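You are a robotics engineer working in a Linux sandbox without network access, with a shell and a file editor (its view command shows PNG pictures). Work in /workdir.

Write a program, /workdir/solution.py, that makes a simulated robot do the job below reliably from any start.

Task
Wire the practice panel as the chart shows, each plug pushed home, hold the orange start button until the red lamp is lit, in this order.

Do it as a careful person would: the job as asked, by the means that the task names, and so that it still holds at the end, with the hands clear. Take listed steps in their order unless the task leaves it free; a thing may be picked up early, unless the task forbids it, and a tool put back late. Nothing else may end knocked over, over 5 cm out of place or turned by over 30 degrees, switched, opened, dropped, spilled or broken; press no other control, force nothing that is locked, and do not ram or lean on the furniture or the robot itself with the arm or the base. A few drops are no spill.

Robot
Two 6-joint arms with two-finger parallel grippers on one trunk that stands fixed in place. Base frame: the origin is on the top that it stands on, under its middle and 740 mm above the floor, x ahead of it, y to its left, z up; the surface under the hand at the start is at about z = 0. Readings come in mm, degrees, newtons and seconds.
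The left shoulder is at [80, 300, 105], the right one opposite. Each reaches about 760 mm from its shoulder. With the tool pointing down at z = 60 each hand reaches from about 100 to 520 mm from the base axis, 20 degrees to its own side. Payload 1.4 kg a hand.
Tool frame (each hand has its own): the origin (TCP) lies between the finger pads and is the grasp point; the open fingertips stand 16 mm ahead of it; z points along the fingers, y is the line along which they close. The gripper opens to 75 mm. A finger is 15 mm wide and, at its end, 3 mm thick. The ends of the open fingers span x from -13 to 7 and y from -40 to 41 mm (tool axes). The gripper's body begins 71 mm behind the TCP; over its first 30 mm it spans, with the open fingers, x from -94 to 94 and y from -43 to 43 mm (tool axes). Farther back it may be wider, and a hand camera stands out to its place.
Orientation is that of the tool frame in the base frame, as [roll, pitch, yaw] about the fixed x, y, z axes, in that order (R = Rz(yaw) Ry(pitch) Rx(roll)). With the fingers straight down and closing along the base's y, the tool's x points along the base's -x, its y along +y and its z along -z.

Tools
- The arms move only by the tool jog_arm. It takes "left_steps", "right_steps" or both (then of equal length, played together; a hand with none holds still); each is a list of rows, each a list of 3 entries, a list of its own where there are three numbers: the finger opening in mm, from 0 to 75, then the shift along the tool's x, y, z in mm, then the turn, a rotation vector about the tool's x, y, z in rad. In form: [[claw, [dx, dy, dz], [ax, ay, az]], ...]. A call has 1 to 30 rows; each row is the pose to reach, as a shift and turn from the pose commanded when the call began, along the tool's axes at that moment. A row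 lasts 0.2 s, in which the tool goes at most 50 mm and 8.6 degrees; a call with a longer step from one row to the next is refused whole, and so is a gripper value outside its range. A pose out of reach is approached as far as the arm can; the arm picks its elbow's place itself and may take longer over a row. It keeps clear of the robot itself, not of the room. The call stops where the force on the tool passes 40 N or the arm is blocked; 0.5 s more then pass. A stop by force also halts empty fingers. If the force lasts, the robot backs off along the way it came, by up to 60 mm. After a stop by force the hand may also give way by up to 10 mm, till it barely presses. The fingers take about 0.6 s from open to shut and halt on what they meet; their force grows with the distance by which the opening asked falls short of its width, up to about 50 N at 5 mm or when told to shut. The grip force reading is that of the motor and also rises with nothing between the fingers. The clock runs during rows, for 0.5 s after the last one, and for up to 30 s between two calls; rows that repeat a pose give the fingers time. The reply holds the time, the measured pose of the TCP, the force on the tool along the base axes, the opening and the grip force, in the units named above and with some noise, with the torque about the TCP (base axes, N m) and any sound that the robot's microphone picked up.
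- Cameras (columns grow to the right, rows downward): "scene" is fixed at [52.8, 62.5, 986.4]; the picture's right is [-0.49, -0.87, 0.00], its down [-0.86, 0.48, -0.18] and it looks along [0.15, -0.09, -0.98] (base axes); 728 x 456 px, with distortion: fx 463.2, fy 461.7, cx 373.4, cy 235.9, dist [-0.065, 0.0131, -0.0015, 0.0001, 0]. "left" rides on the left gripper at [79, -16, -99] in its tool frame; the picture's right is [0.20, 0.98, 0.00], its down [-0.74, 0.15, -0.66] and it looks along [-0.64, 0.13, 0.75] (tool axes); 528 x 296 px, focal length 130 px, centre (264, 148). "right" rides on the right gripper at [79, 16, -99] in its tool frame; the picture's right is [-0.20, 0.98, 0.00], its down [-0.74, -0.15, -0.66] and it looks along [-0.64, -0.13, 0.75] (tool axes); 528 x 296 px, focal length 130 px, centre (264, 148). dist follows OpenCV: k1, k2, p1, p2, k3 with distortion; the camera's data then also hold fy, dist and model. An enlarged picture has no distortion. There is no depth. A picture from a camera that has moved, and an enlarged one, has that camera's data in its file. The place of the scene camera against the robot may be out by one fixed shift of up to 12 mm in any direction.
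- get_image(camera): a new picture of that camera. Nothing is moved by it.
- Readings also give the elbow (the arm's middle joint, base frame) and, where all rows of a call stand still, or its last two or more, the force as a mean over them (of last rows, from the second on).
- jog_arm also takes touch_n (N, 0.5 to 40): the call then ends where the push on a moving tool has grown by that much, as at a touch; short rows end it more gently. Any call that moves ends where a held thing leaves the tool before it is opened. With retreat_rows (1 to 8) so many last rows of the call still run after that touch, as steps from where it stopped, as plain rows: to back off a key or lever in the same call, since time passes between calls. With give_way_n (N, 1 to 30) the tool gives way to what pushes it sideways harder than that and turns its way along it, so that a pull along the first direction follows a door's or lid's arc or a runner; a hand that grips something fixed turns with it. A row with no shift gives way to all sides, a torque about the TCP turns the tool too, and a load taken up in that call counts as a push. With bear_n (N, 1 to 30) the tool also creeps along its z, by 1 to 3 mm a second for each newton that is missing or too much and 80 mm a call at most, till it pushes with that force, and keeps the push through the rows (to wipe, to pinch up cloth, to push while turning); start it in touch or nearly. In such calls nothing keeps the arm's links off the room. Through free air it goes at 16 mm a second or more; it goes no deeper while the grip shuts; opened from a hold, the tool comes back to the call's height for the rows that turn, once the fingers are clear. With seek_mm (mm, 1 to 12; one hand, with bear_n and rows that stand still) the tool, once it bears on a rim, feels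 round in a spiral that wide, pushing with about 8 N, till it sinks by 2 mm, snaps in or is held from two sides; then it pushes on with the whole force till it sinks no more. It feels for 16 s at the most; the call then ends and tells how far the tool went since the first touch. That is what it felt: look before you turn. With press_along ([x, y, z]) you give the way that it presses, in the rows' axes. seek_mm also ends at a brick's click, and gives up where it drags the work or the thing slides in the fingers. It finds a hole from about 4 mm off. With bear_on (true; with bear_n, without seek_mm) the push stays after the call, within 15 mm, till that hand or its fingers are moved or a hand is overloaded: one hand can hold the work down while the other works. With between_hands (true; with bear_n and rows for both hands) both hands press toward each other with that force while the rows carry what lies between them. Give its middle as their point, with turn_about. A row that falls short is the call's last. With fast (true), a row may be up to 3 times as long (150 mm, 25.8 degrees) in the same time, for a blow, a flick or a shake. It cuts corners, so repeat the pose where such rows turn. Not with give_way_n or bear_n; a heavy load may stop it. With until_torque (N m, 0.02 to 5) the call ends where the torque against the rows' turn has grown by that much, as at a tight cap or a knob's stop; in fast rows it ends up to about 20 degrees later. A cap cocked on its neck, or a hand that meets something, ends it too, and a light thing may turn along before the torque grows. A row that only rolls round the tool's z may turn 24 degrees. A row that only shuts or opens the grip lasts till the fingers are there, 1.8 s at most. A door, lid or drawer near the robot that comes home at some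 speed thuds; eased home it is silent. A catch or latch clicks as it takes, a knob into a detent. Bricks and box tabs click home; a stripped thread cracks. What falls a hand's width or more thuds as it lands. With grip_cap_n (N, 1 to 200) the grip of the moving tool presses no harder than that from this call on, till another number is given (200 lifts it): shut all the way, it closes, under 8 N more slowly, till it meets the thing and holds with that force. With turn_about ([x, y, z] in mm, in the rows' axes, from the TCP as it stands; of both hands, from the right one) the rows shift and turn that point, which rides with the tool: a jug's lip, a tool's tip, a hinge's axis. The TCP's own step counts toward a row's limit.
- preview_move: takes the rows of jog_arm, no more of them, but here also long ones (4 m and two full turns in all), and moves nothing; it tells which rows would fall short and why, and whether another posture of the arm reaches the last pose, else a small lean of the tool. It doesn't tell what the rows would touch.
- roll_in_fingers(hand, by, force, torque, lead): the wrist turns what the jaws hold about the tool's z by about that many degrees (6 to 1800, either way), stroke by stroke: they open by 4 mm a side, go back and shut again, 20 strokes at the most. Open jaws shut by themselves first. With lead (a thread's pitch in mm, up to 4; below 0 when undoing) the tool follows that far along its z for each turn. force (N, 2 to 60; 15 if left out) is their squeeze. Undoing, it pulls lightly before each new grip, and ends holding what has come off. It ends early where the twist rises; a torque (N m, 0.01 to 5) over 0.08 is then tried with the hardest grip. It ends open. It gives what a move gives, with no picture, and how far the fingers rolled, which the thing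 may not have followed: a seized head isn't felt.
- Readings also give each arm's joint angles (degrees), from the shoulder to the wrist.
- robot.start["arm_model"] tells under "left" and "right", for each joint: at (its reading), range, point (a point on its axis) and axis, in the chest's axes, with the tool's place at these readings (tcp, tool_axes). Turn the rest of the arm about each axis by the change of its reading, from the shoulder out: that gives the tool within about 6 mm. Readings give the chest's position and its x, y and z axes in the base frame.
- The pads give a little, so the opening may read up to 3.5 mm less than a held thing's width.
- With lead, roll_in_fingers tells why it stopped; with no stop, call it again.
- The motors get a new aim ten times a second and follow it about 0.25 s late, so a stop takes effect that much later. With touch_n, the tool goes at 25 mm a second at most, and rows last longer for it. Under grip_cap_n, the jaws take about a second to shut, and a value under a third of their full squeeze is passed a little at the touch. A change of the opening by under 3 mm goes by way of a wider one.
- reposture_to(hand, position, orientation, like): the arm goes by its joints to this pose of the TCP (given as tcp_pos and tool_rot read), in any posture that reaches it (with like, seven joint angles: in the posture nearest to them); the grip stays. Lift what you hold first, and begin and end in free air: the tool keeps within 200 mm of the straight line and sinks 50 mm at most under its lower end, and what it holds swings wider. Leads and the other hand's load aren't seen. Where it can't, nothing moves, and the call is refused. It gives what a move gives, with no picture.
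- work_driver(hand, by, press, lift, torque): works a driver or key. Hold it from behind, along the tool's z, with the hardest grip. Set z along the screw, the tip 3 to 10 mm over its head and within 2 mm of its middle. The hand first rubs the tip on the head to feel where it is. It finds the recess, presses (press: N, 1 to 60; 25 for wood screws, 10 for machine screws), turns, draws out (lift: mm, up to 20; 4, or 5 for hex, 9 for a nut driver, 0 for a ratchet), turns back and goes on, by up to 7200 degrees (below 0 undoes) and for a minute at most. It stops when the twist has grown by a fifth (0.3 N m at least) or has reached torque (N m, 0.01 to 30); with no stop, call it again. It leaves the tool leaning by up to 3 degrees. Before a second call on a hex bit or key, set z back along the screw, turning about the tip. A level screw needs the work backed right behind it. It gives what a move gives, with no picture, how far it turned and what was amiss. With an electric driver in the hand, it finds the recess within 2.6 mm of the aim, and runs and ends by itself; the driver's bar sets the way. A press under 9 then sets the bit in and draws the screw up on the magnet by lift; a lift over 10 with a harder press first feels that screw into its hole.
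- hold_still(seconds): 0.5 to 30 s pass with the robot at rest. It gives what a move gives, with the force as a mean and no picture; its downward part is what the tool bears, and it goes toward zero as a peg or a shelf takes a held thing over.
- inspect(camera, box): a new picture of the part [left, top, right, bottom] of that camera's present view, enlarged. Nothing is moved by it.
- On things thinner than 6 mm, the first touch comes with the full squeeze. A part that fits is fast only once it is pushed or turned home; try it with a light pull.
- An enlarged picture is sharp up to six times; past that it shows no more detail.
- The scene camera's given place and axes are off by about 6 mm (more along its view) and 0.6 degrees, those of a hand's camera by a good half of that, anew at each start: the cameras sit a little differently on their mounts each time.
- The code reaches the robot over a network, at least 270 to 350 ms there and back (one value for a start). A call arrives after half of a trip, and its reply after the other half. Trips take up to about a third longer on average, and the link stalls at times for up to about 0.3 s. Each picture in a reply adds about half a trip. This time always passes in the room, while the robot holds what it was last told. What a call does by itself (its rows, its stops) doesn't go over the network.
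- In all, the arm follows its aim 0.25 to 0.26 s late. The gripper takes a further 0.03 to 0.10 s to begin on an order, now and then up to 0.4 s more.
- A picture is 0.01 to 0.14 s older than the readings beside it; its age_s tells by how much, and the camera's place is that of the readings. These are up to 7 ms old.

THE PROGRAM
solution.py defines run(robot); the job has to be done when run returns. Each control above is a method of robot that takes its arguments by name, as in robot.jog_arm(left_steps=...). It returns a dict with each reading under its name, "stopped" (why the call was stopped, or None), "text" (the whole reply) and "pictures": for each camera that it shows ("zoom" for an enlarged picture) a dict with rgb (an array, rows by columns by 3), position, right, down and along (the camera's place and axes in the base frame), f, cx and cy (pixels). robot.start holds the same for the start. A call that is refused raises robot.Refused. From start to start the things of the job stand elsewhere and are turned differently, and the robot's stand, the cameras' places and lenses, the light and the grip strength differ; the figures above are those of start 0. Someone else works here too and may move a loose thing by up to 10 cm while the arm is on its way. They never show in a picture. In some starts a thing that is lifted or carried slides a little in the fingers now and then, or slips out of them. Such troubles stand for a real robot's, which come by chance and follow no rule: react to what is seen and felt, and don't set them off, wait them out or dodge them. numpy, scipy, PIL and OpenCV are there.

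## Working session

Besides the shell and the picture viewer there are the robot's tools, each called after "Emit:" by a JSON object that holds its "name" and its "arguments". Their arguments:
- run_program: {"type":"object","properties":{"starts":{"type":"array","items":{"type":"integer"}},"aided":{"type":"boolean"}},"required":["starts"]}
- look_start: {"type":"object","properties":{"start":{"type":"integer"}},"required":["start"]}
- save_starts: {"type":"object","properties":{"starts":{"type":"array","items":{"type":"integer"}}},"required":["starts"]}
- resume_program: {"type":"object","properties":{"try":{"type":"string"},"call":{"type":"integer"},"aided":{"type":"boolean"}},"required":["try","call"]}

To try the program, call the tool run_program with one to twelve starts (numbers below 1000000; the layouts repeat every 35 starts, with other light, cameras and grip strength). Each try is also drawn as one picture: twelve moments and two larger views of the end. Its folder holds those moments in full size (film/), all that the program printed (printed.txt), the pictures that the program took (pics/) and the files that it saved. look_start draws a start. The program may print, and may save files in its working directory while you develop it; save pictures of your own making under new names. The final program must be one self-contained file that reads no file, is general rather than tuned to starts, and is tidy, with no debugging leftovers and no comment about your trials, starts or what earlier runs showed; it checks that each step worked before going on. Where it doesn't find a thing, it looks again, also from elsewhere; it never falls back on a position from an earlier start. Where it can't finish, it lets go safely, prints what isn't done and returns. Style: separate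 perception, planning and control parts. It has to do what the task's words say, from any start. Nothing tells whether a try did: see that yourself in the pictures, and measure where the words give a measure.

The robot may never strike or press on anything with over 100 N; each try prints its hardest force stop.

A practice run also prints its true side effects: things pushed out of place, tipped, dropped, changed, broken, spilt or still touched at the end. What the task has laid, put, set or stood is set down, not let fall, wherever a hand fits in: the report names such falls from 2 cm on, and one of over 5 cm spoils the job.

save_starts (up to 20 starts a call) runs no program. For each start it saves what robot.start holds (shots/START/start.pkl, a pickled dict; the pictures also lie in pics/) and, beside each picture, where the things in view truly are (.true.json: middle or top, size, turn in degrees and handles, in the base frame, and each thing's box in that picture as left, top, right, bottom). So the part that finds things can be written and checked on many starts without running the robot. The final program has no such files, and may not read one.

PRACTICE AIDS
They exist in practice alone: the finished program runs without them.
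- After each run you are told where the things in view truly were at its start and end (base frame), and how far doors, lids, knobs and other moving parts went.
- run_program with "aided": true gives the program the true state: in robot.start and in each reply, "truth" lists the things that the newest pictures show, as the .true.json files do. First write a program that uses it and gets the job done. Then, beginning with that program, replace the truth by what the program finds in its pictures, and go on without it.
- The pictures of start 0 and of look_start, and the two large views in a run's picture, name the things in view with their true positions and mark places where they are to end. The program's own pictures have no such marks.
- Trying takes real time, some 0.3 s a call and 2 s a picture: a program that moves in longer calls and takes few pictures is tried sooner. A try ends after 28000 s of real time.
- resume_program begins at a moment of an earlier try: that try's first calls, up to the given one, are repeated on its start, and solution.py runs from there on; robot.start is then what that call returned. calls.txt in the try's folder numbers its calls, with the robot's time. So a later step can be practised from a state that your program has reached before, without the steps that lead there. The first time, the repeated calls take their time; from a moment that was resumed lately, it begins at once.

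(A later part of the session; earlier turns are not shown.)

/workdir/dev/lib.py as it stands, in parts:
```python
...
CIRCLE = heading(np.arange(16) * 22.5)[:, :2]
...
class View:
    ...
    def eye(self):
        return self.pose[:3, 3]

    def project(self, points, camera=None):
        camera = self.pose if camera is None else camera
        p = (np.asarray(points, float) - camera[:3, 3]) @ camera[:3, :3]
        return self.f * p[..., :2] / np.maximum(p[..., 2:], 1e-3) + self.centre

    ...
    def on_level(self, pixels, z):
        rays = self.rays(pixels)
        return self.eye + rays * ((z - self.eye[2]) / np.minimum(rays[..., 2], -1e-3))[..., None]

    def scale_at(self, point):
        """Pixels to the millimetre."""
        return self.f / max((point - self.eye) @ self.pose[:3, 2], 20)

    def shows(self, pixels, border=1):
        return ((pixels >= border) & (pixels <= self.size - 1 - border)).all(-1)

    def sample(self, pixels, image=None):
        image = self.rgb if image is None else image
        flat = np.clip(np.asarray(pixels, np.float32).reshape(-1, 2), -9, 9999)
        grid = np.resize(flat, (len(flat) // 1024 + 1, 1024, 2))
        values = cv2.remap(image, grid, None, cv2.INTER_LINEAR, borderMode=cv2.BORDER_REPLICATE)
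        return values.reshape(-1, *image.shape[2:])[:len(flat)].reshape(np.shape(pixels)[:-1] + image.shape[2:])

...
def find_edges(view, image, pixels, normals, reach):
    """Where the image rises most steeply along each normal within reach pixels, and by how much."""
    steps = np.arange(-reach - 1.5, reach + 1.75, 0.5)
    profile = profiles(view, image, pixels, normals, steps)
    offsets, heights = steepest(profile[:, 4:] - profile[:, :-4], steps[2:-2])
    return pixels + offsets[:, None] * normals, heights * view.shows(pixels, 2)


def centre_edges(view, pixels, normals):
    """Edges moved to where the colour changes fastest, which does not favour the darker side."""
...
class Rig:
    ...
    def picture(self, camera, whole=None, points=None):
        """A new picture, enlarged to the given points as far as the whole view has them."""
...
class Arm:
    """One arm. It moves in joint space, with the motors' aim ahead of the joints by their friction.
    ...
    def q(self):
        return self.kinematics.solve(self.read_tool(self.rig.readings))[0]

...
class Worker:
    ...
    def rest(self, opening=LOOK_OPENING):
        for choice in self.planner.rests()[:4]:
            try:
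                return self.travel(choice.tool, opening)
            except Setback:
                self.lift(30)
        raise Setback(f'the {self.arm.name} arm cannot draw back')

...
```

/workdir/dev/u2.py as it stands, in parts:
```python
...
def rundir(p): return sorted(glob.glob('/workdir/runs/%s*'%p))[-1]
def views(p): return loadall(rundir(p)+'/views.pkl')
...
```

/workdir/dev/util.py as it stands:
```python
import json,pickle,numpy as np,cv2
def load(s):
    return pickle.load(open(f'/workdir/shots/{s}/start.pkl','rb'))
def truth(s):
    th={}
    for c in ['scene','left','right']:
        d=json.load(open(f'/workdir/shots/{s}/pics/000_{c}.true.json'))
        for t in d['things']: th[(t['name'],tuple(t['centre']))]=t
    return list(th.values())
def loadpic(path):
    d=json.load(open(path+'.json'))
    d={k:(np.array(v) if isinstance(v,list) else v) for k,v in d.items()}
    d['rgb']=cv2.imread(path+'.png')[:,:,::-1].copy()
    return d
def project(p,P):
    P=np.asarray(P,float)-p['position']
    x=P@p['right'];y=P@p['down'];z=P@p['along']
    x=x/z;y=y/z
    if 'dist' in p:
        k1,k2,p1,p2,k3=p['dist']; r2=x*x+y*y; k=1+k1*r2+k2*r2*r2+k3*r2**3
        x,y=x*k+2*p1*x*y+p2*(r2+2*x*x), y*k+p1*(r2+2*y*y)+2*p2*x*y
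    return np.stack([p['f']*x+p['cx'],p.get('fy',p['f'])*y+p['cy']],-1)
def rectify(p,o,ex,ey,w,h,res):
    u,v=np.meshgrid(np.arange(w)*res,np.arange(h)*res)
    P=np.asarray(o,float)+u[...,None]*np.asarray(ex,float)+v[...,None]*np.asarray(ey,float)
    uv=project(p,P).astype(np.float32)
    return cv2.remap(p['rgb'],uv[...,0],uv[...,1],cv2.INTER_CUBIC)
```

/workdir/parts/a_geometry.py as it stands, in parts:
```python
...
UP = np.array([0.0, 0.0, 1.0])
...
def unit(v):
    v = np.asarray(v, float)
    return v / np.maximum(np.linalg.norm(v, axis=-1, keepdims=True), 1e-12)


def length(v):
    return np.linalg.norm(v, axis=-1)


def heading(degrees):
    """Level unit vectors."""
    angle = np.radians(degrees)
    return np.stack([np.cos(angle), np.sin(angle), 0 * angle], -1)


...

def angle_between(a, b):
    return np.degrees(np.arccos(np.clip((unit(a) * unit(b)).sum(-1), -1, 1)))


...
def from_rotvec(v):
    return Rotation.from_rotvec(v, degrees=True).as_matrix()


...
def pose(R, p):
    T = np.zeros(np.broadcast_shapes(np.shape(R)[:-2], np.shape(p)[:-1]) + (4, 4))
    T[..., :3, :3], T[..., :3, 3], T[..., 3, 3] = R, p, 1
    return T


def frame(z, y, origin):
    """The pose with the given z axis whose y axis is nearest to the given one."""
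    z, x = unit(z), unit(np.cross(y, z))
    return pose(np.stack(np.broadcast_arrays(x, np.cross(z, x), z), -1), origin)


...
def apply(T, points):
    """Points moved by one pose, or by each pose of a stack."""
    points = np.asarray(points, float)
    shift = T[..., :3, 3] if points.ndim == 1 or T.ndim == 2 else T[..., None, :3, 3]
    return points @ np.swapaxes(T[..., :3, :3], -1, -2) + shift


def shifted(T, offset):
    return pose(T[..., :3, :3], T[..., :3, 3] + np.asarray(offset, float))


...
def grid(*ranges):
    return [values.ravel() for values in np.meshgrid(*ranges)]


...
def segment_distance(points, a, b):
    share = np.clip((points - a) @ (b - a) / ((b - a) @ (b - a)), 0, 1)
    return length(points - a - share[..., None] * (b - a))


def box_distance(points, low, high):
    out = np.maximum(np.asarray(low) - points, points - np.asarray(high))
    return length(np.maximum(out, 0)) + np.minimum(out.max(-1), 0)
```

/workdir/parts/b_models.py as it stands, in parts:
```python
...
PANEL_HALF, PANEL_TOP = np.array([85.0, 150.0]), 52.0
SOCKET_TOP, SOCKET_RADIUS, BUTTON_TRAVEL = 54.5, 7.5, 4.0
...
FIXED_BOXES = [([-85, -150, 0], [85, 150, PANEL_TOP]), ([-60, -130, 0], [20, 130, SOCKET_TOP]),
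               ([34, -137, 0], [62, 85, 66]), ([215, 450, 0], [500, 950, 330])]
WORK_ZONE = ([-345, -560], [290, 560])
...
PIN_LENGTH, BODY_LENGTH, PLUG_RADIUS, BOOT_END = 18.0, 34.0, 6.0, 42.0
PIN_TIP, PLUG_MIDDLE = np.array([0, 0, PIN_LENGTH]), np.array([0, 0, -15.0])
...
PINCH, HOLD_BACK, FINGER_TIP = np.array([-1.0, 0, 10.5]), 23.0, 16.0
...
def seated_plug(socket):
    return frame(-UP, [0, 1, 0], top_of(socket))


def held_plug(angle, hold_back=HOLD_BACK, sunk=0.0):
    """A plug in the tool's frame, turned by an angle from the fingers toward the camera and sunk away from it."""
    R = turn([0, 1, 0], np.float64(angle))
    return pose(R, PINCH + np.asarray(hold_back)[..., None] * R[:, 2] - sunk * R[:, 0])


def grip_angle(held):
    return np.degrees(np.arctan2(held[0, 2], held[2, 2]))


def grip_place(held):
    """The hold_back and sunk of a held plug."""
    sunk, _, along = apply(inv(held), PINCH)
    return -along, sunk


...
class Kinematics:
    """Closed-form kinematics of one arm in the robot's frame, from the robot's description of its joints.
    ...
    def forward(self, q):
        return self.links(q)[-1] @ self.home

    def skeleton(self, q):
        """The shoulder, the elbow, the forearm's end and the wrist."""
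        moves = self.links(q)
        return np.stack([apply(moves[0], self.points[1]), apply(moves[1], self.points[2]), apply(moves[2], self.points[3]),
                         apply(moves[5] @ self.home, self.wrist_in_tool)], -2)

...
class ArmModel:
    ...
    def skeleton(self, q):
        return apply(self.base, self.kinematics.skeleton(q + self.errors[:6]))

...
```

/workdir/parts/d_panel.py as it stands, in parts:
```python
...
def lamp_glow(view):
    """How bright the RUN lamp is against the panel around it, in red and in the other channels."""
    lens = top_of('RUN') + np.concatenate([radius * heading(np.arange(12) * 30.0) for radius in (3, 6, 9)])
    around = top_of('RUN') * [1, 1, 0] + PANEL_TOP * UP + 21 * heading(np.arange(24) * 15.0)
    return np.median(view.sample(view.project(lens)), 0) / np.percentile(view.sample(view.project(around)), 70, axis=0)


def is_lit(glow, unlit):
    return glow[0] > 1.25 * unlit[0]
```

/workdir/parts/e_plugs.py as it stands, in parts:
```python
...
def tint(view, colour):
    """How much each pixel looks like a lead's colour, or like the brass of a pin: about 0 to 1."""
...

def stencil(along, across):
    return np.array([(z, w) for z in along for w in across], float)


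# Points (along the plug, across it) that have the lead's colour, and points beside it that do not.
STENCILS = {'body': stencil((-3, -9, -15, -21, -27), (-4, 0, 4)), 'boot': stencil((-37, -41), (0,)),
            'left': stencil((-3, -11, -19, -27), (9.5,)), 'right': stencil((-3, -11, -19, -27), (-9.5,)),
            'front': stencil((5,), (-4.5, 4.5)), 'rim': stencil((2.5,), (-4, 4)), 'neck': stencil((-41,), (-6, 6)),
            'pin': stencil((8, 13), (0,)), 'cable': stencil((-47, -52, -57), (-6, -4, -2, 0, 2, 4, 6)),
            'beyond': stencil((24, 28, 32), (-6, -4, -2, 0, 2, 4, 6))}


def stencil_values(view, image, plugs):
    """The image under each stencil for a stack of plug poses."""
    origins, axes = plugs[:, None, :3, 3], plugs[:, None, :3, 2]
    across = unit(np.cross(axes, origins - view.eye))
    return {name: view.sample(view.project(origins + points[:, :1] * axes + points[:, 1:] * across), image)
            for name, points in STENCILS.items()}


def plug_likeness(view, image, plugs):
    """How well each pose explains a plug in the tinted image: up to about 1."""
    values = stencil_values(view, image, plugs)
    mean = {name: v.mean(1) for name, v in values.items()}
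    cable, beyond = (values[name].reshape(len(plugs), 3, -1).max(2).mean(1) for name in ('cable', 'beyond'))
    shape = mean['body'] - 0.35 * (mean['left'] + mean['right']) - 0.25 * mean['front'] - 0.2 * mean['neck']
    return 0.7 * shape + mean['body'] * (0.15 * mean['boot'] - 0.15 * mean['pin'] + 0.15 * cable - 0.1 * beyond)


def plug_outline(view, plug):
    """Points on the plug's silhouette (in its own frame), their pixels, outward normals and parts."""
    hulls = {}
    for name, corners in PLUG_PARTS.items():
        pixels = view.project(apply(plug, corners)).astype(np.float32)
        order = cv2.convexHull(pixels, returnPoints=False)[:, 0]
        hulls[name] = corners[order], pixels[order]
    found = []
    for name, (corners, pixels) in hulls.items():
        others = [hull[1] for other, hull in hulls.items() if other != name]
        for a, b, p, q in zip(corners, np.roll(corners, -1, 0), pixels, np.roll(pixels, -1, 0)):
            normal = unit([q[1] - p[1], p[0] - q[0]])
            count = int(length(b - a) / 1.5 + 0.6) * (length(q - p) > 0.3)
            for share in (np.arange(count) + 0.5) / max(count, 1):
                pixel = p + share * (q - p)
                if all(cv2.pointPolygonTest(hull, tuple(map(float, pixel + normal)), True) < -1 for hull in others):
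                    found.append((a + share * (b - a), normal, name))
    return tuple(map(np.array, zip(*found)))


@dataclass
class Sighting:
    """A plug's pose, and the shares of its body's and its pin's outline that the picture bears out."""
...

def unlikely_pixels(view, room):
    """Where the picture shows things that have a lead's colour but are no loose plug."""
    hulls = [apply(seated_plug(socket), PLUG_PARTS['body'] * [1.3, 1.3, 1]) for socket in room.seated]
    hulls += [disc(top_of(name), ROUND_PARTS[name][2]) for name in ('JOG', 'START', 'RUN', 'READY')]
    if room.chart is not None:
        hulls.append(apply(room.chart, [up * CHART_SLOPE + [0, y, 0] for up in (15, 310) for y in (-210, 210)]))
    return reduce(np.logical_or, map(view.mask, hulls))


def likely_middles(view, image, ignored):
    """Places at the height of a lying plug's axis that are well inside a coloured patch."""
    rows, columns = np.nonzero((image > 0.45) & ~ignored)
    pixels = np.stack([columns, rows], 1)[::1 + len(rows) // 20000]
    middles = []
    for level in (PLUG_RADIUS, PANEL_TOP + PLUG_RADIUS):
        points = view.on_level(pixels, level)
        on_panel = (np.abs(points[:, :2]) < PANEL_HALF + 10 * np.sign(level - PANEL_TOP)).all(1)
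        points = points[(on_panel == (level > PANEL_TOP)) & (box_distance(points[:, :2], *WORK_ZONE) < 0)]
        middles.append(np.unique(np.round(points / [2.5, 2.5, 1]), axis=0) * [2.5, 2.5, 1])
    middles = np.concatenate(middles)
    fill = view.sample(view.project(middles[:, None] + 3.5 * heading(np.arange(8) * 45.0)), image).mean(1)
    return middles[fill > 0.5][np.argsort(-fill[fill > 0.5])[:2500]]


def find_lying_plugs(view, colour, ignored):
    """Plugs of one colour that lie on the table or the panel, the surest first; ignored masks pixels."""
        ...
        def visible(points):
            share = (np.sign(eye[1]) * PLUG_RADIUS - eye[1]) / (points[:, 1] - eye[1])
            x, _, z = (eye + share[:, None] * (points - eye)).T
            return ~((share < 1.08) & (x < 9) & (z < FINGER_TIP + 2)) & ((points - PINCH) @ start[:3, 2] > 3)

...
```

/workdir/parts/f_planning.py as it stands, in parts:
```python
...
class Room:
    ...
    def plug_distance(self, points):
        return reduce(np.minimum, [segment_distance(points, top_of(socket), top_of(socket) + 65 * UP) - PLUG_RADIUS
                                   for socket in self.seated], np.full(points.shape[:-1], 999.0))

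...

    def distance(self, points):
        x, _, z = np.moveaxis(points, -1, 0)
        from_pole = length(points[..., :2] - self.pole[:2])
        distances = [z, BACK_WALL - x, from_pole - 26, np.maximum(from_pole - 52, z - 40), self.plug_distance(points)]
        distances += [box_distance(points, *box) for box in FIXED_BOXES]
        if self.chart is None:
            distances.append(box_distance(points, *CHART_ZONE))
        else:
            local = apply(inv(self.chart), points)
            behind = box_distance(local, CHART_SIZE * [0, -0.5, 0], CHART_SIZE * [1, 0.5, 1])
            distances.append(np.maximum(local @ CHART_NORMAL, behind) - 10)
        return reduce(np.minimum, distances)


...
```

View /workdir/dev/v.png

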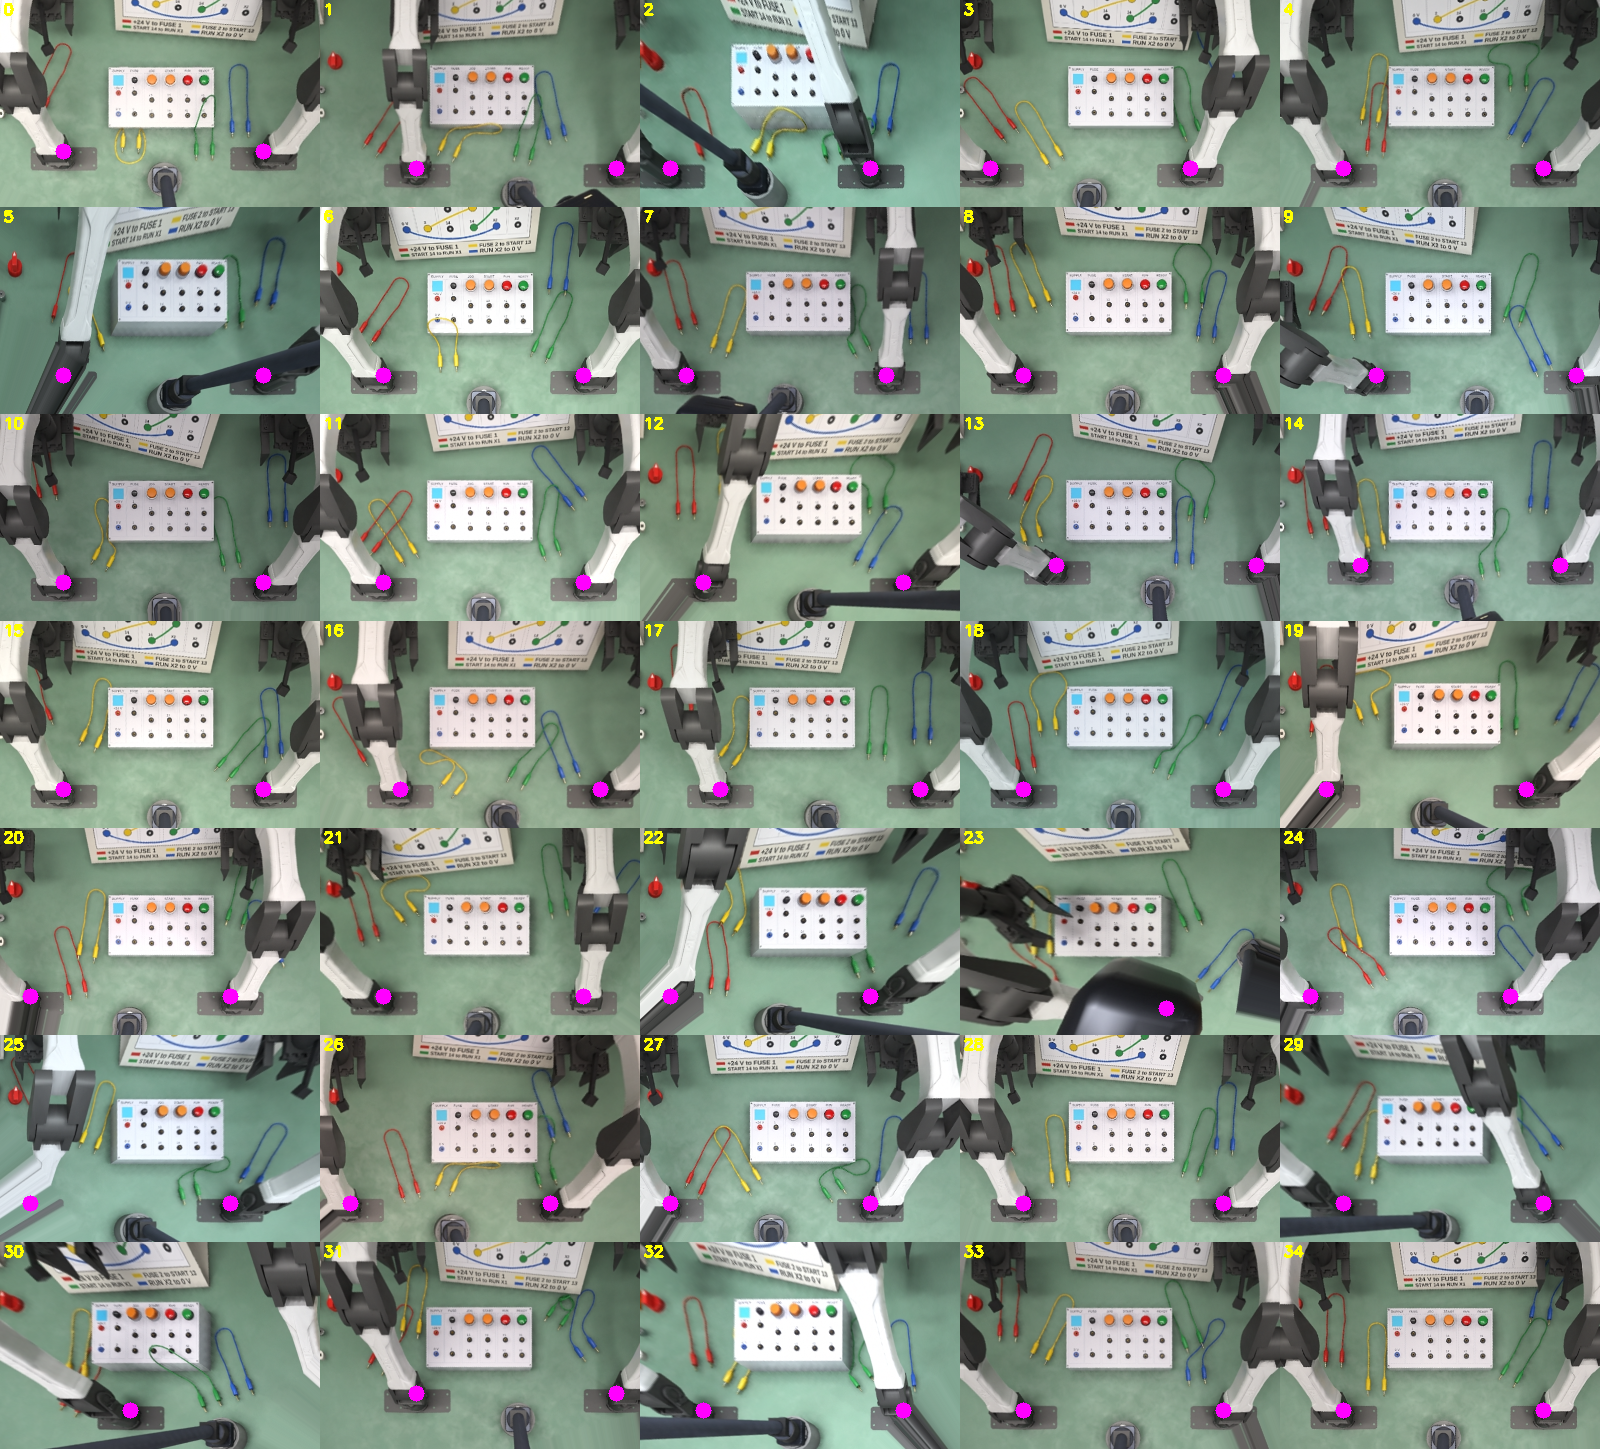

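```bash
cd /workdir && awk '/^\[(48[5-9]|49[0-6]) /' runs/023_start11/printed.txt | cut -c1-200; echo; awk '/^\[(45[5-9]|46[0-7]) /' runs/023_start34/printed.txt | cut -c1-200;  echo; awk '/^\[(39[1-6]|6[3-9]) /' runs/023_start34/printed.txt | cut -c1-200; sed -n 460p runs/023_start11/calls.txt | cut -c1-300; cd dev; python - <<'E'
from u2 import *
st=load(8); k=Kinematics(st['arm_model']['left'],np.array(st['chest position'])); print(k.limits.T,k.wrist_in_tool,k.upper,k.fore,k.neck,k.shoulder)
E
```

```text
[488 1026s]   socket off [0.1 0.8 4. ] lean 0.1 ang 42.7 back 25.3 sunk 6.8 b0.78 p0.67 | along -0.3 truelean 1
[489 1031s]   press: lead [3.2 4.8 8.5] at [-56.1 -90.1  96.4] F [ 0.8 -0.2  3.2]
[490 1031s]   socket off [-0.4 -0.  -8.2] lean 0.6 ang 42.5 back 25.6 sunk 7.5 b0.65 p0.24 | along -0.1 truelean 1
[491 1036s]   press: lead [25.3 38.9 40.3] at [-58.7 -90.4  86.6] F [ 0.4 -1.7 14.1]
[492 1040s]   ! ['heard: snap']
[492 1040s]   press: lead [42.4 66.  55.6] at [-61.5 -93.2  81.9] F [-1.4 -1.  19.2]
[493 1044s]   press: lead [-0.   1.2  0.7] at [-54.9 -90.3  90.7] F [-0.6 -0.2  0.2]
[494 1044s]   socket off [ -0.1   0.3 -14.7] lean 0.6 ang 42.5 back 26.0 sunk 7.8 b0.74 p0.00 | along 0.9 truelean 2
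[496 1049s] INSERTED RUN X2 [[8, -24, 61, -139, 16], [-52, -75, 66, -55, 90]]

[455 929s]   socket off [1.1 1.  5.7] lean 0.1 ang 38.4 back 23.1 sunk 0.1 b0.85 p0.62 | along -1.7 truelean 4
[459 934s]   socket off [ 0.7 -0.4  5.6] lean 0.2 ang 38.4 back 23.1 sunk 0.1 b0.91 p0.57 | along -2.2 truelean 3
[460 939s]   press: lead [4.5 6.7 9.4] at [-58.3 -79.9  97.2] F [-0.3 -0.9  4.6]
[461 939s]   socket off [-0.1  0.3 -5.5] lean 0.1 ang 38.2 back 23.1 sunk 0.1 b0.94 p0.38 | along -1.6 truelean 4
[462 944s]   press: lead [27.6 39.2 41.5] at [-58.5 -82.1  86.4] F [-0.8 -1.7 15. ]
[463 948s]   ! ['heard: snap']
[463 948s]   press: lead [47.1 65.7 54.2] at [-60.7 -85.   79.6] F [-0.9 -1.8 18.6]
[464 952s]   press: lead [0.2 0.3 0.2] at [-56.5 -81.1  87.9] F [-0.7 -1.5  2.6]
[465 952s]   socket off [ -0.2   0.3 -16.1] lean 0.2 ang 38.3 back 23.4 sunk 0.5 b0.83 p0.05 | along -1.5 truelean 4
[467 957s] INSERTED RUN X2 [[98, -208, 7, 98, 0], [-52, -75, 64, -127, 90]]

[63 141s]   socket off [ 0.4 -0.8 -7.3] lean 0.9 ang 29.0 back 24.3 sunk 1.8 b0.69 p0.10 | along -1.5 truelean 4
[64 146s]   press: lead [ 30.8 -23.2  33.3] at [  3.7 125.5  90.4] F [-1.2  1.5 14.5]
[65 150s]   ! ['heard: snap']
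[65 150s]   press: lead [ 51.2 -37.6  41.1] at [  1.2 127.4  83. ] F [-0.7  0.7 19.6]
[66 153s]   press: lead [ 0.1 -0.2  0.1] at [  5.2 125.5  89.3] F [0.6 0.4 0.9]
[67 153s]   socket off [ -0.1  -0.5 -16.5] lean 0.6 None | along -1.7 truelean 4
[69 159s] INSERTED +24 V [[12, 122, 63, 151, 89], [61, 211, 6, 114, 0]]
[391 794s]   socket off [ 0.1  0.6 -8.7] lean 0.8 ang 28.6 back 24.0 sunk 4.5 b0.54 p0.20 | along -0.3 truelean 0
[392 800s]   ! ['heard: snap']
[392 800s]   press: lead [26.3 28.7 31.4] at [-15.5 -84.3  86.5] F [ 0.3  0.  14. ]
[393 803s]   press: lead [0.5 0.7 0.3] at [-14.4 -82.5  88.3] F [ 1.1  0.5 -0.4]
[394 803s]   socket off [  0.    0.4 -17.3] lean 0.2 ang 28.6 back 24.0 sunk 4.4 b0.57 p0.10 | along 0.1 truelean 0
[396 808s] INSERTED RUN X1 [[-16, -163, 6, 4, 0], [-8, -75, 63, -131, 90]]
460 976.2 s jog_arm
[[-148.  -88.    2.  -88.    2. -118.]
 [ 173.  118.  175.   88.  178.  118.]] [ -44.     0.  -166.2] 264.02810102220207 252.27825266263343 74.05057459364097 [ 20. 105.]
```

```bash
cd /workdir && grep -rhoE "would me[^]]{0,120}" runs/*/printed.txt | sort | uniq -c | sort -rn | head -5; grep -hE "out of reach" runs/023*/printed.txt | cut -c1-60; cd dev; python - <<'E'
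from u2 import *
import re
for s in (8,11,15,34):
    V=views('023_start%d'%s); st=load(s); L=open(rundir('023_start%d'%s)+'/printed.txt').read().split('\n')
    bad=[int(l[1:].split()[0]) for l in L if 'out of reach' in l]; snaps=[int(l[1:].split()[0]) for l in L if 'snap' in l and l[0]=='[']
    for n in sorted(set(bad+snaps)):
        d=[d for d in V if d['n']<n and d.get('held') is not None][-1]
        k=Kinematics(st['arm_model'][d['arm']],np.array(st['chest position'])); q=d['q']; p=d['held'][:3,3]
        sinks=apply(k.forward(q),p)[2]-apply(k.forward(q+np.eye(6)),p)[:,2]
        out=[]
        qq=q+22*np.degrees(sinks)/Arm.STIFFNESS; T=k.forward(qq); J=k.skeleton(qq); cam=apply(T,[88,np.sign(d['seat'][1,3])*16,-109])
        print(s,n,'BAD' if n in bad else '   ','th %.0f'%grip_angle(d['held']),'q',q.round(),'->',qq.round(),'tcp',T[:3,3].round(),'cam z %.0f'%cam[2],'cam-fore %.0f'%segment_distance(cam,J[1],J[2]),'cam-upper %.0f'%segment_distance(cam,J[0],J[1]))
E
```

```text
      3 would meet'
      1 would meet', 'heard: snap'
      1 would meet the robot's body; short by 9.0 mm and 2.0 degrees)"
      1 would meet the robot's body; short by 8.0 mm and 2.0 degrees)"
      1 would meet the robot's body; short by 7.0 mm and 2.0 degrees)"
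[169 373s]   ! ['left hand out of reach, approached as far a
[458 970s]   ! ['right hand out of reach, approached as far 
[459 971s]   ! ['right hand out of reach, approached as far 
[265 531s]   ! ['left hand out of reach, approached as far a
[350 712s]   ! ['left hand out of reach, approached as far a
[465 879s]   ! ['left hand out of reach, approached as far a
[466 880s]   ! ['left hand out of reach, approached as far a
8 465 BAD th 38 q [ 35. -25. 135.  31.  85.  -6.] -> [ 35. -21. 141.  48.  86.  -6.] tcp [202. 194.  37.] cam z 125 cam-fore 179 cam-upper 51
8 466 BAD th 38 q [ 35. -25. 135.  31.  85.  -6.] -> [ 35. -21. 141.  48.  86.  -6.] tcp [202. 194.  37.] cam z 125 cam-fore 179 cam-upper 51
8 477     th 36 q [ 35. -23. 132.  32.  86.  -6.] -> [ 35. -19. 139.  49.  87.  -6.] tcp [207. 192.  42.] cam z 131 cam-fore 178 cam-upper 59
8 591     th 36 q [ 53. -11. 123.  38. 114.  37.] -> [ 53.  -7. 128.  51. 108.  37.] tcp [216. 134.  47.] cam z 122 cam-fore 196 cam-upper 153
8 662     th 36 q [ 53. -26. 134.  33.  91.   1.] -> [ 53. -22. 140.  49.  90.   1.] tcp [166. 162.  43.] cam z 130 cam-fore 178 cam-upper 54
8 893     th 36 q [ 59.  -0. 112.  54. 121.  67.] -> [ 59.   4. 116.  60. 113.  67.] tcp [217. -90.  52.] cam z 118 cam-fore 204 cam-upper 240
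8 959     th 42 q [ 62. -18. 132.  23.  97.  12.] -> [ 62. -13. 138.  41.  96.  11.] tcp [ 164. -118.   25.] cam z 108 cam-fore 187 cam-upper 91
8 1022     th 36 q [ 58. -21. 132.  34. 100.  18.] -> [ 58. -17. 137.  48.  98.  17.] tcp [ 168. -144.   40.] cam z 126 cam-fore 185 cam-upper 89
8 1080     th 20 q [67. 34. 66. 59. 86. -1.] -> [67. 41. 71. 65. 88. -2.] tcp [216.  85.  28.] cam z 131 cam-fore 155 cam-upper 210
8 1147     th 32 q [ 56. -16. 129.  35.  96.  15.] -> [ 56. -12. 134.  47.  95.  15.] tcp [ 178. -132.   38.] cam z 127 cam-fore 184 cam-upper 101
8 1164     th 32 q [ 56. -16. 129.  35.  96.  16.] -> [ 56. -12. 134.  47.  95.  15.] tcp [ 179. -131.   38.] cam z 127 cam-fore 184 cam-upper 102
8 1183     th 32 q [ 56. -16. 129.  35.  96.  15.] -> [ 56. -12. 134.  48.  95.  15.] tcp [ 178. -132.   39.] cam z 128 cam-fore 183 cam-upper 100
8 1248     th 40 q [ 45.  19.  90.  64.  49. -86.] -> [ 45.  25.  94.  67.  60. -85.] tcp [272.  25.  40.] cam z 93 cam-fore 208 cam-upper 295
11 84     th 36 q [ 38. -22. 132.  33.  94.   7.] -> [ 38. -18. 138.  48.  93.   6.] tcp [208. 188.  41.] cam z 129 cam-fore 180 cam-upper 70
11 127     th 29 q [ 49.  -6. 117.  43. 107.  35.] -> [ 49.  -2. 122.  53. 104.  35.] tcp [232. 125.  53.] cam z 136 cam-fore 191 cam-upper 169
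11 169 BAD th 39 q [ 53. -28. 138.  28.  92.   2.] -> [ 53. -24. 144.  45.  91.   2.] tcp [164. 164.  31.] cam z 115 cam-fore 181 cam-upper 45
11 280     th 36 q [ 67.  12.  98.  52. 121.  62.] -> [ 67.  18. 103.  59. 114.  62.] tcp [217.  17.  40.] cam z 106 cam-fore 204 cam-upper 276
11 340     th 37 q [ 49. -18. 130.  28.  88.   2.] -> [ 49. -13. 136.  45.  89.   2.] tcp [ 194. -141.   36.] cam z 124 cam-fore 182 cam-upper 84
11 397     th 35 q [ 55. -12. 123.  31.  75. -17.] -> [ 55.  -7. 129.  47.  79. -17.] tcp [176. -99.  44.] cam z 130 cam-fore 182 cam-upper 107
11 458 BAD th 46 q [ 43. -28. 140.  25.  64. -24.] -> [ 43. -24. 146.  43.  70. -24.] tcp [ 161. -151.   29.] cam z 98 cam-fore 189 cam-upper 51
11 459 BAD th 46 q [ 43. -28. 140.  25.  64. -24.] -> [ 43. -24. 146.  43.  70. -24.] tcp [ 161. -151.   29.] cam z 98 cam-fore 189 cam-upper 51
11 492     th 43 q [ 45. -26. 136.  29.  67. -24.] -> [ 45. -22. 142.  46.  72. -24.] tcp [ 165. -148.   36.] cam z 110 cam-fore 187 cam-upper 58
15 200     th 29 q [ 50.  -7. 117.  42. 107.  37.] -> [ 50.  -2. 123.  52. 104.  37.] tcp [230. 122.  50.] cam z 132 cam-fore 193 cam-upper 173
15 265 BAD th 35 q [ 54. -27. 134.  34.  91.   6.] -> [ 54. -23. 140.  51.  91.   5.] tcp [159. 162.  45.] cam z 133 cam-fore 177 cam-upper 57
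15 357     th 28 q [ 44. -13. 122.  49.  66. -50.] -> [ 44.  -9. 127.  58.  72. -50.] tcp [198. 137.  59.] cam z 140 cam-fore 192 cam-upper 139
15 449     th 29 q [ 45.  -6. 118.  42.  92.   4.] -> [ 45.  -1. 123.  51.  91.   4.] tcp [ 231. -131.   46.] cam z 143 cam-fore 177 cam-upper 124
15 507     th 30 q [ 56.  -3. 115.  42.  92.   4.] -> [ 56.   2. 120.  51.  92.   4.] tcp [203. -90.  47.] cam z 144 cam-fore 176 cam-upper 135
15 549     th 29 q [ 52. -12. 123.  44.  96.   9.] -> [ 52.  -8. 128.  52.  94.   9.] tcp [ 195. -135.   50.] cam z 145 cam-fore 177 cam-upper 106
15 589     th 39 q [ 73.  26.  81.  51. 120.  45.] -> [ 73.  33.  86.  59. 112.  45.] tcp [207.  60.  20.] cam z 91 cam-fore 198 cam-upper 281
15 903     th 28 q [ 33. -15. 124.  41.  78. -23.] -> [ 33. -10. 129.  53.  80. -23.] tcp [230. 173.  55.] cam z 145 cam-fore 179 cam-upper 99
34 65     th 29 q [ 36. -15. 126.  39.  91.   4.] -> [ 36. -11. 131.  50.  91.   4.] tcp [228. 177.  48.] cam z 141 cam-fore 177 cam-upper 93
34 129     th 43 q [ 51. -18. 132.  26. 109.  22.] -> [ 51. -13. 138.  43. 104.  22.] tcp [208. 155.  28.] cam z 104 cam-fore 192 cam-upper 103
34 235     th 36 q [ 64. -12. 123.  52. 119.  58.] -> [ 64.  -8. 127.  58. 112.  57.] tcp [178. 121.  56.] cam z 125 cam-fore 202 cam-upper 181
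34 350 BAD th 51 q [ 73.   9. 108.  44. 136.  63.] -> [ 73.  15. 112.  51. 123.  63.] tcp [204.  23.  26.] cam z 69 cam-fore 209 cam-upper 270
34 392     th 29 q [ 47.  -9. 121.  38.  88.  -2.] -> [ 47.  -4. 127.  49.  88.  -2.] tcp [ 217. -129.   44.] cam z 139 cam-fore 177 cam-upper 111
34 463     th 38 q [ 55. -22. 134.  30.  92.   4.] -> [ 55. -18. 140.  45.  92.   4.] tcp [ 171. -145.   34.] cam z 120 cam-fore 182 cam-upper 67
34 510     th 39 q [ 75.  26.  80.  49. 120.  49.] -> [ 75.  33.  85.  58. 113.  49.] tcp [193.  73.  21.] cam z 89 cam-fore 200 cam-upper 290
```

```bash
cd /workdir && cp -r parts /workdir/parts_v1 && python - <<'E'
s=open('parts/e_plugs.py').read()
head=s[:s.index('def stencil(along')]
outline=s[s.index('def plug_outline'):s.index('@dataclass\nclass Sighting')]
unlikely=s[s.index('def unlikely_pixels'):s.index('def likely_middles')]
new=head+'''def stencil(along, across):
    return np.array([(z, w) for z in along for w in across], float)


# Points (along the plug, across it) on the parts of a plug and beside them.
STENCILS = {'body': stencil((-3, -9, -15, -21, -27), (-4, 0, 4)), 'boot': stencil((-37, -41), (0,)),
            'beside': stencil((-3, -11, -19, -27), (-9.5, 9.5)), 'neck': stencil((-41,), (-6, 6)),
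            'front': stencil((5,), (-4.5, 4.5)), 'rim': stencil((2.5,), (-4, 4)), 'pin': stencil((8, 13), (0,)),
            'cable': stencil((-47, -52, -57), (-6, -4, -2, 0, 2, 4, 6)),
            'beyond': stencil((24, 28, 32), (-6, -4, -2, 0, 2, 4, 6))}


class Witness:
    """A view tinted for one lead. visible(points) tells which points nothing known hides from it."""

    def __init__(self, view, colour, visible=lambda points: True):
        self.view, self.visible = view, visible
        self.lead, self.brass = tint(view, colour), tint(view, 'brass')

    def under(self, plugs, name, image):
        """The image under a stencil for a stack of plug poses."""
        origins, axes, points = plugs[:, None, :3, 3], plugs[:, None, :3, 2], STENCILS[name]
        across = unit(np.cross(axes, origins - self.view.eye))
        return self.view.sample(self.view.project(origins + points[:, :1] * axes + points[:, 1:] * across), image)

    def likeness(self, plugs):
        """How well each pose explains a whole plug: up to about 1."""
        body, beside, front, neck, boot, pin = (self.under(plugs, name, self.lead).mean(1)
                                                for name in ('body', 'beside', 'front', 'neck', 'boot', 'pin'))
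        cable, beyond = (self.under(plugs, name, self.lead).reshape(len(plugs), 3, -1).max(2).mean(1)
                         for name in ('cable', 'beyond'))
        return 0.7 * (body - 0.7 * beside - 0.25 * front - 0.2 * neck) + body * (0.15 * (boot - pin + cable) - 0.1 * beyond)

    def front_likeness(self, plugs):
        """How well each pose explains the front of a plug and its pin."""
        body, beside, front, rim = (self.under(plugs, name, self.lead)[:, :count].mean(1)
                                    for name, count in (('body', 6), ('beside', 4), ('front', 2), ('rim', 2)))
        pin = self.under(plugs, 'pin', self.brass).mean(1) - self.under(plugs, 'front', self.brass).mean(1)
        return body - 0.7 * beside - 0.4 * (front + rim) + 0.5 * pin

    def fill(self, points):
        """How much of the picture close around each point has the lead's colour."""
        right, down = self.view.pose[:3, :2].T
        pixels = self.view.project(points[:, None] + 3.5 * (CIRCLE[::2, :1] * right + CIRCLE[::2, 1:] * down))
        return (self.view.sample(pixels, self.lead) * self.view.shows(pixels)).mean(1)


'''+outline+'''class Trace:
    """The edges that a picture has within reach mm of a plug's outline."""

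    def __init__(self, witness, plug, reach):
        view, scale = witness.view, witness.view.scale_at(plug[:3, 3])
        points, normals, names = plug_outline(view, plug)
        pixels = view.project(apply(plug, points))
        seen = view.shows(pixels, 3) & witness.visible(apply(plug, points))
        edges, heights, on_pin = pixels.copy(), np.zeros(len(pixels)), names == 'pin'
        for part, image in ((seen & ~on_pin, witness.lead), (seen & on_pin, witness.brass)):
            if part.any():
                edges[part], heights[part] = find_edges(view, -image, pixels[part], normals[part], np.ceil(1 + reach * scale))
        good = heights > np.where(on_pin, 0.06, 0.12)
        if (good & on_pin).any():
            edges[good & on_pin] = centre_edges(view, edges[good & on_pin], normals[good & on_pin])
        self.view, self.noise = view, 0.35 + 0.1 * scale * reach
        self.counts = np.maximum([(seen & ~on_pin).sum(), (seen & on_pin).sum()], 8)
        self.points, self.normals, self.edges, self.on_pin = points[good], normals[good], edges[good], on_pin[good]

    def misses(self, plug, swell):
        """By how many standard deviations each edge is off. Blur may make the body swell a little."""
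        across = ((self.view.project(apply(plug, self.points)) - self.edges) * self.normals).sum(1)
        return (across + swell * ~self.on_pin) / self.noise

    def shares(self, plug, swell):
        near = np.abs(self.misses(plug, swell)) < 2
        return np.array([(near & ~self.on_pin).sum(), (near & self.on_pin).sum()]) / self.counts


@dataclass
class Sighting:
    """A plug's pose, and the least shares of its body's and its pin's outline that the pictures bear out."""
    pose: np.ndarray
    body: float = 0.0
    pin: float = 0.0
    likeness: float = 0.0

    @property
    def middle(self):
        return apply(self.pose, PLUG_MIDDLE)

    @property
    def worth(self):
        return self.body + self.likeness

    @property
    def front_worth(self):
        return self.body + 0.5 * self.pin


def fit_plug(witnesses, plug, doubts):
    """Sharpen a plug's pose on its outline. doubts(pose) gives what speaks against a pose, in standard deviations."""
    swells = np.zeros(len(witnesses))
    for reach in (3.0, 1.5, 0.8):
        traces, start = [Trace(witness, plug, reach) for witness in witnesses], plug
        if min(len(trace.points) for trace in traces) < 10:
            return Sighting(plug)

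        def moved(c):
            return start @ pose(from_rotvec([c[0], c[1], 0]), c[2:5])

        def misfit(c):
            guess = moved(c)
            miss = np.concatenate([trace.misses(guess, swell) for trace, swell in zip(traces, c[5:])])
            return np.r_[0.6 * np.sign(miss) * np.sqrt(np.log1p(miss ** 2)), doubts(guess), c[5:] / 0.3]
        change = least_squares(misfit, np.r_[np.zeros(5), swells], max_nfev=15).x
        plug, swells = moved(change), change[5:]
    shares = np.min([trace.shares(plug, swell) for trace, swell in zip(traces, swells)], 0)
    return Sighting(plug, *shares, np.mean([witness.likeness(plug[None])[0] for witness in witnesses]))


def likely_plugs(witnesses, middles, axes):
    """For each middle the direction in which it looks most like a plug, where it does at all."""
    options = []
    for part in np.array_split(middles, 1 + len(middles) * len(axes) // 6000) if len(middles) else []:
        plugs = frame(axes, UP, part[:, None] - PLUG_MIDDLE[2] * axes)
        scores = np.mean([witness.likeness(plugs.reshape(-1, 4, 4)) for witness in witnesses], 0).reshape(len(part), -1)
        options += [Sighting(row[score.argmax()], likeness=score.max()) for row, score in zip(plugs, scores) if score.max() > 0.4]
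    return options


def distinct(view, sightings, apart):
    """The five surest sightings that lie apart in a picture."""
    kept = []
    for sighting in sorted(sightings, key=lambda s: -s.worth):
        if len(kept) < 5 and all(length(view.project(sighting.middle) - view.project(other.middle))
                                 > apart * view.scale_at(other.middle) for other in kept):
            kept.append(sighting)
    return kept


'''+unlikely+'''def find_lying_plugs(view, colour, ignored, expected=None):
    """Plugs that lie flat on the table or the panel, or as high and as steep as an expected one; the surest first."""
    witness, options = Witness(view, colour), []
    rows, columns = np.nonzero((witness.lead > 0.45) & ~ignored)
    pixels = np.stack([columns, rows], 1)[::1 + len(rows) // 20000]
    stances = [(PLUG_RADIUS, 0.0), (PANEL_TOP + PLUG_RADIUS, 0.0)]
    if expected is not None:
        stances.append((apply(expected, PLUG_MIDDLE)[2], np.clip(dip(expected[:3, 2]), -85, 85)))
    for kind, (level, slope) in enumerate(stances):
        middles = np.unique(np.round(view.on_level(pixels, level) / [2.5, 2.5, 1]), axis=0) * [2.5, 2.5, 1]
        outside = box_distance(middles[:, :2], -PANEL_HALF, PANEL_HALF)
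        middles = middles[(outside > 0, outside < 0, outside < 150)[kind] & (box_distance(middles[:, :2], *WORK_ZONE) < 0)]
        fill = witness.fill(middles)
        options += likely_plugs([witness], middles[np.argsort(-fill)[:min((fill > 0.5).sum(), 1500)]],
                                dipped(np.r_[0:360:10.0], slope))

    def fit(start):
        return fit_plug([witness], start.pose, lambda plug: [(apply(plug, PLUG_MIDDLE)[2] - start.middle[2]) / 2.5,
                                                             (dip(plug[:3, 2]) - dip(start.pose[:3, 2])) / 3])
    sure = 1.33 if expected is None else 1.15
    return [sighting for sighting in distinct(view, map(fit, distinct(view, options, 11)), 9) if sighting.worth > sure]


def find_plugs_in_space(views, colour, room, around):
    """Loose plugs in any attitude near a point, by two views of them; the surest first."""
    witnesses = [Witness(view, colour) for view in views]
    middles = np.stack(grid(*(np.r_[-120:121:3.0] + value for value in around[:2]), np.r_[6:125:3.0]), 1)
    for witness in witnesses:
        middles = middles[witness.view.sample(witness.view.project(middles), witness.lead) > 0.45]
    middles = middles[room.solid_distance(middles) > 3]
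    fill = np.min([witness.fill(middles) for witness in witnesses], 0)
    axes = dipped(*grid(np.r_[0:360:15.0], [-35.0, -15, 0, 15, 35, 55, 70, 85]))
    options = likely_plugs(witnesses, middles[np.argsort(-fill)[:min((fill > 0.5).sum(), 500)]], axes)
    fits = (fit_plug(witnesses, option.pose, lambda plug: []) for option in distinct(views[0], options, 6))
    return [sighting for sighting in distinct(views[0], fits, 12) if sighting.worth > 1.05]


def clear_of_fingers(eye, held, points):
    """Which points of a held plug an eye sees in front of the pads, where it is well lit (tool frame)."""
    clear = (points - PINCH) @ held[:3, 2] > 3
    for y in np.sign(eye[1]) * np.array([PLUG_RADIUS, PLUG_RADIUS + 3]):
        share = (y - eye[1]) / (points[:, 1] - eye[1])
        x, _, z = (eye + share[:, None] * (points - eye)).T
        clear &= ~((share < 1.08) & (x < 9) & (z < FINGER_TIP + 2))
    return clear


def find_held_plug(views, colour, before):
    """The plug between the fingers, for views posed in the tool's frame; or None.

    The pads keep it in the hand's middle plane. A view from the side shows all the rest. The hand's own camera
    sees that plane nearly edge-on, so with it alone the earlier grip angle is trusted unless another fits much better."""
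    witnesses = [Witness(view, colour) for view in views]
    angle, sunk = grip_angle(before), grip_place(before)[1]
    sideways = any(abs(unit(view.eye - PINCH)[1]) > 0.3 for view in views)
    plane = 0.5 if len(views) > 1 else 0.1

    def fit(start, spread):
        def doubts(held):
            return [(grip_place(held)[1] - sunk) / (10 if sideways else 2.5), (grip_angle(held) - grip_angle(start)) / spread,
                    (held[1, 3] - before[1, 3]) / plane, np.degrees(held[1, 2] - before[1, 2]) / (0.3 + 2 * plane)]
        for witness in witnesses:
            witness.visible = partial(clear_of_fingers, witness.view.eye, start)
        return fit_plug(witnesses, start, doubts)

    def likeliest(angles, sinkings):
        starts = held_plug(*grid(angles, np.r_[5:38:1.5], sinkings))
        return starts[sum(witness.front_likeness(starts) for witness in witnesses).argmax()]

    best = fit(before, 20 if sideways else 0.7)
    if sideways and best.front_worth < 1.1:
        others = [fit(likeliest(angle + np.r_[-span:span + 1:span / 6], np.r_[-8:13:2.0]), 20) for span in (12, 42)]
        best = max(best, *others, key=lambda s: s.front_worth)
    if not sideways and best.front_worth < 1.0:
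        best = max(best, fit(likeliest([angle], [sunk]), 0.7), key=lambda s: s.front_worth)
    if not sideways and best.front_worth < 0.8:
        turned = max((fit(likeliest([other], [sunk]), 6) for other in (5, 25, 45, 65, 85)), key=lambda s: s.front_worth)
        best = turned if turned.front_worth > max(best.front_worth + 0.3, 1.05) else best
    return best if best.front_worth > 0.6 else None


def find_standing_plug(view, colour, socket):
    """How far a plug stands out of a socket beyond home; None if none is seen in it."""
    witness, home = Witness(view, colour, lambda points: points[:, 2] > SOCKET_TOP + 3), seated_plug(socket)

    def doubts(plug):
        return [*((plug[:2, 3] - home[:2, 3]) / 0.4), *(np.degrees(plug[:2, 2]) / 2)]
    best = max((fit_plug([witness], shifted(home, rise * UP), doubts) for rise in (0, 5, 10)), key=lambda s: s.worth)
    return best.pose[2, 3] - SOCKET_TOP if best.worth > 0.8 else None
'''
open('parts/e_plugs.py','w').write(new)

s=open('parts/a_geometry.py').read()
s=s.replace('''def angle_between''','''def dipped(azimuth, slope):
    """Unit vectors with a bearing that point below the level by a slope."""
    angle = np.radians(slope)[..., None]
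    return np.cos(angle) * heading(azimuth) - np.sin(angle) * UP


def dip(v):
    return np.degrees(np.arctan2(-v[..., 2], length(v[..., :2])))


def angle_between''')
open('parts/a_geometry.py','w').write(s)

s=open('parts/b_models.py').read()
s=s.replace('''    return pose(R, PINCH + np.asarray(hold_back)[..., None] * R[:, 2] - sunk * R[:, 0])''','''    return pose(R, PINCH + np.asarray(hold_back)[..., None] * R[..., 2] - np.asarray(sunk)[..., None] * R[..., 0])''')
open('parts/b_models.py','w').write(s)

s=open('parts/d_panel.py').read()
s=s.replace('''    """How bright the RUN lamp is against the panel around it, in red and in the other channels."""''','''    """How bright the RUN lamp is against the panel around it, in red, green and blue."""''')
s=s.replace('''    return glow[0] > 1.25 * unlit[0]''','''    """A lit lamp outshines the panel, so that it looks much brighter red, or white."""
    return glow[0] > 1.4 * unlit[0] or (glow[0] > unlit[0] and (glow[1:] > unlit[1:] + 0.35).all())''')
open('parts/d_panel.py','w').write(s)

s=open('parts/f_planning.py').read()
s=s.replace('''    def distance(self, points):''','''    def solid_distance(self, points):
        """How far points are from the panel and the plugs in it."""
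        return np.minimum(box_distance(points, *FIXED_BOXES[0]), self.plug_distance(points))

    def distance(self, points):''')
open('parts/f_planning.py','w').write(s)
E
python build.py; cd dev; grep -h LAMP ../runs/023*/printed.txt | head -12; cat t13.py; cat t8.py | head -30
```

```text
[788 1659s] LAMP [0.8, 0.15, 0.12] [0.79, 0.15, 0.12] False
[791 1664s] LAMP [0.81, 0.15, 0.13] [0.79, 0.15, 0.12] False
[794 1670s] LAMP [0.82, 0.14, 0.11] [0.79, 0.15, 0.12] False
[797 1676s] LAMP [0.82, 0.16, 0.13] [0.79, 0.15, 0.12] False
[800 1682s] LAMP [0.82, 0.15, 0.12] [0.79, 0.15, 0.12] False
[803 1688s] LAMP [0.82, 0.16, 0.14] [0.79, 0.15, 0.12] False
[1172 2482s] LAMP [0.91, 0.21, 0.12] [0.92, 0.18, 0.12] False
[1175 2488s] LAMP [0.92, 0.18, 0.12] [0.92, 0.18, 0.12] False
[1178 2494s] LAMP [0.91, 0.19, 0.11] [0.92, 0.18, 0.12] False
[1181 2499s] LAMP [0.92, 0.19, 0.11] [0.92, 0.18, 0.12] False
[1184 2505s] LAMP [0.92, 0.19, 0.12] [0.92, 0.18, 0.12] False
[1187 2510s] LAMP [0.95, 0.19, 0.11] [0.92, 0.18, 0.12] False
from u2 import *
for run in sys.argv[1:]:
  for d in views(run):
    if d['kind'] not in('scene','sight_lying'): continue
    v=mkview(d); room=Room(np.zeros(3),d['chart'],d['seated']); ig=unlikely_pixels(v,room); t0=time.time(); out=''
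    for c in LEAD_COLOURS:
        T=d['true'][c]
        for g in find_lying_plugs(v,c,ig):
            e=min(T,key=lambda t:length(t[:3,3]-g.pose[:3,3])) if T else IDENTITY
            ok=length(e[:3,3]-g.pose[:3,3])<14 and angle_between(e[:3,2],g.pose[:3,2])<20
            out+=' %s%02.0f/%02.0f/%02.0f'%(c[0].upper() if ok else '('+c[0],g.likeness*100,g.body*100,g.pin*100)
    print(d['n'],d['kind'][:7],out,'%.1fs'%(time.time()-t0))
from u2 import *
def find_fingertips(view, tool, gap):
    """Directions (camera frame) to the two fingertips, or None where they do not stand out."""
    rays = []
    for side in (-1, 1):
        tip = np.array([7, side * (gap / 2 + 1.5), FINGER_TIP])
        end, root, beside = view.project(apply(tool, [tip, tip + [0, side, -10], tip + [0, 1, 0]]))
        along, scale = unit(end - root), length(beside - end)
        steps = np.arange(-16, 10, 0.1)[:, None, None] * along + np.arange(-12, 12, 0.1)[:, None] * [along[1], -along[0]]
        pixels = end + scale * steps
        patch = view.sample(pixels).max(2)
        dark, light = np.percentile(patch[:30], 8), np.median(patch)
        count, labels = cv2.connectedComponents((patch < (dark + light) / 2).astype(np.uint8))
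        finger = labels == 1 + np.bincount(labels[0], minlength=count + 1)[1:].argmax()
        widths = finger.sum(1) / 10
        last = np.flatnonzero(widths > 1.2)[-1:]
        if light < 1.5 * dark + 10 or not len(last) or not 60 < last[0] < len(widths) - 5 or not 2 < widths[last[0] - 25] < 9:
            return None
        rays.append(view.rays(pixels[last[0] - 20:last[0]][finger[last[0] - 20:last[0]]].mean(0)) @ view.pose[:3, :3])
    return np.array(rays)
if __name__=='__main__':
  for h in ('left','right'):
    out=[]
    for s in range(35):
        st=load(s); T=pose(Rotation.from_euler('xyz',st[h+'_tool_rot'],degrees=True).as_matrix(),st[h+'_tcp_pos']); pic=st['pictures'][h]
        seat=inv(T)@camera_pose(pic); v=View(pic,seat,(0,0)); r=find_fingertips(v,IDENTITY,st[h+'_finger_gap'])
        if r is None: print(h,s,None); continue
        d=r@seat[:3,:3].T; p=seat[:3,3]+d*((7-seat[0,3])/d[:,:1]); out.append(np.r_[p[:,1].mean(),p[1,1]-p[0,1]-st[h+'_finger_gap'],p[:,2].mean(),p[1,2]-p[0,2]])
    out=np.array(out); np.set_printoptions(precision=2); print(h,seat[:3,3],'mean',out.mean(0),'sd',out.std(0)); print(out[:8].T)
```

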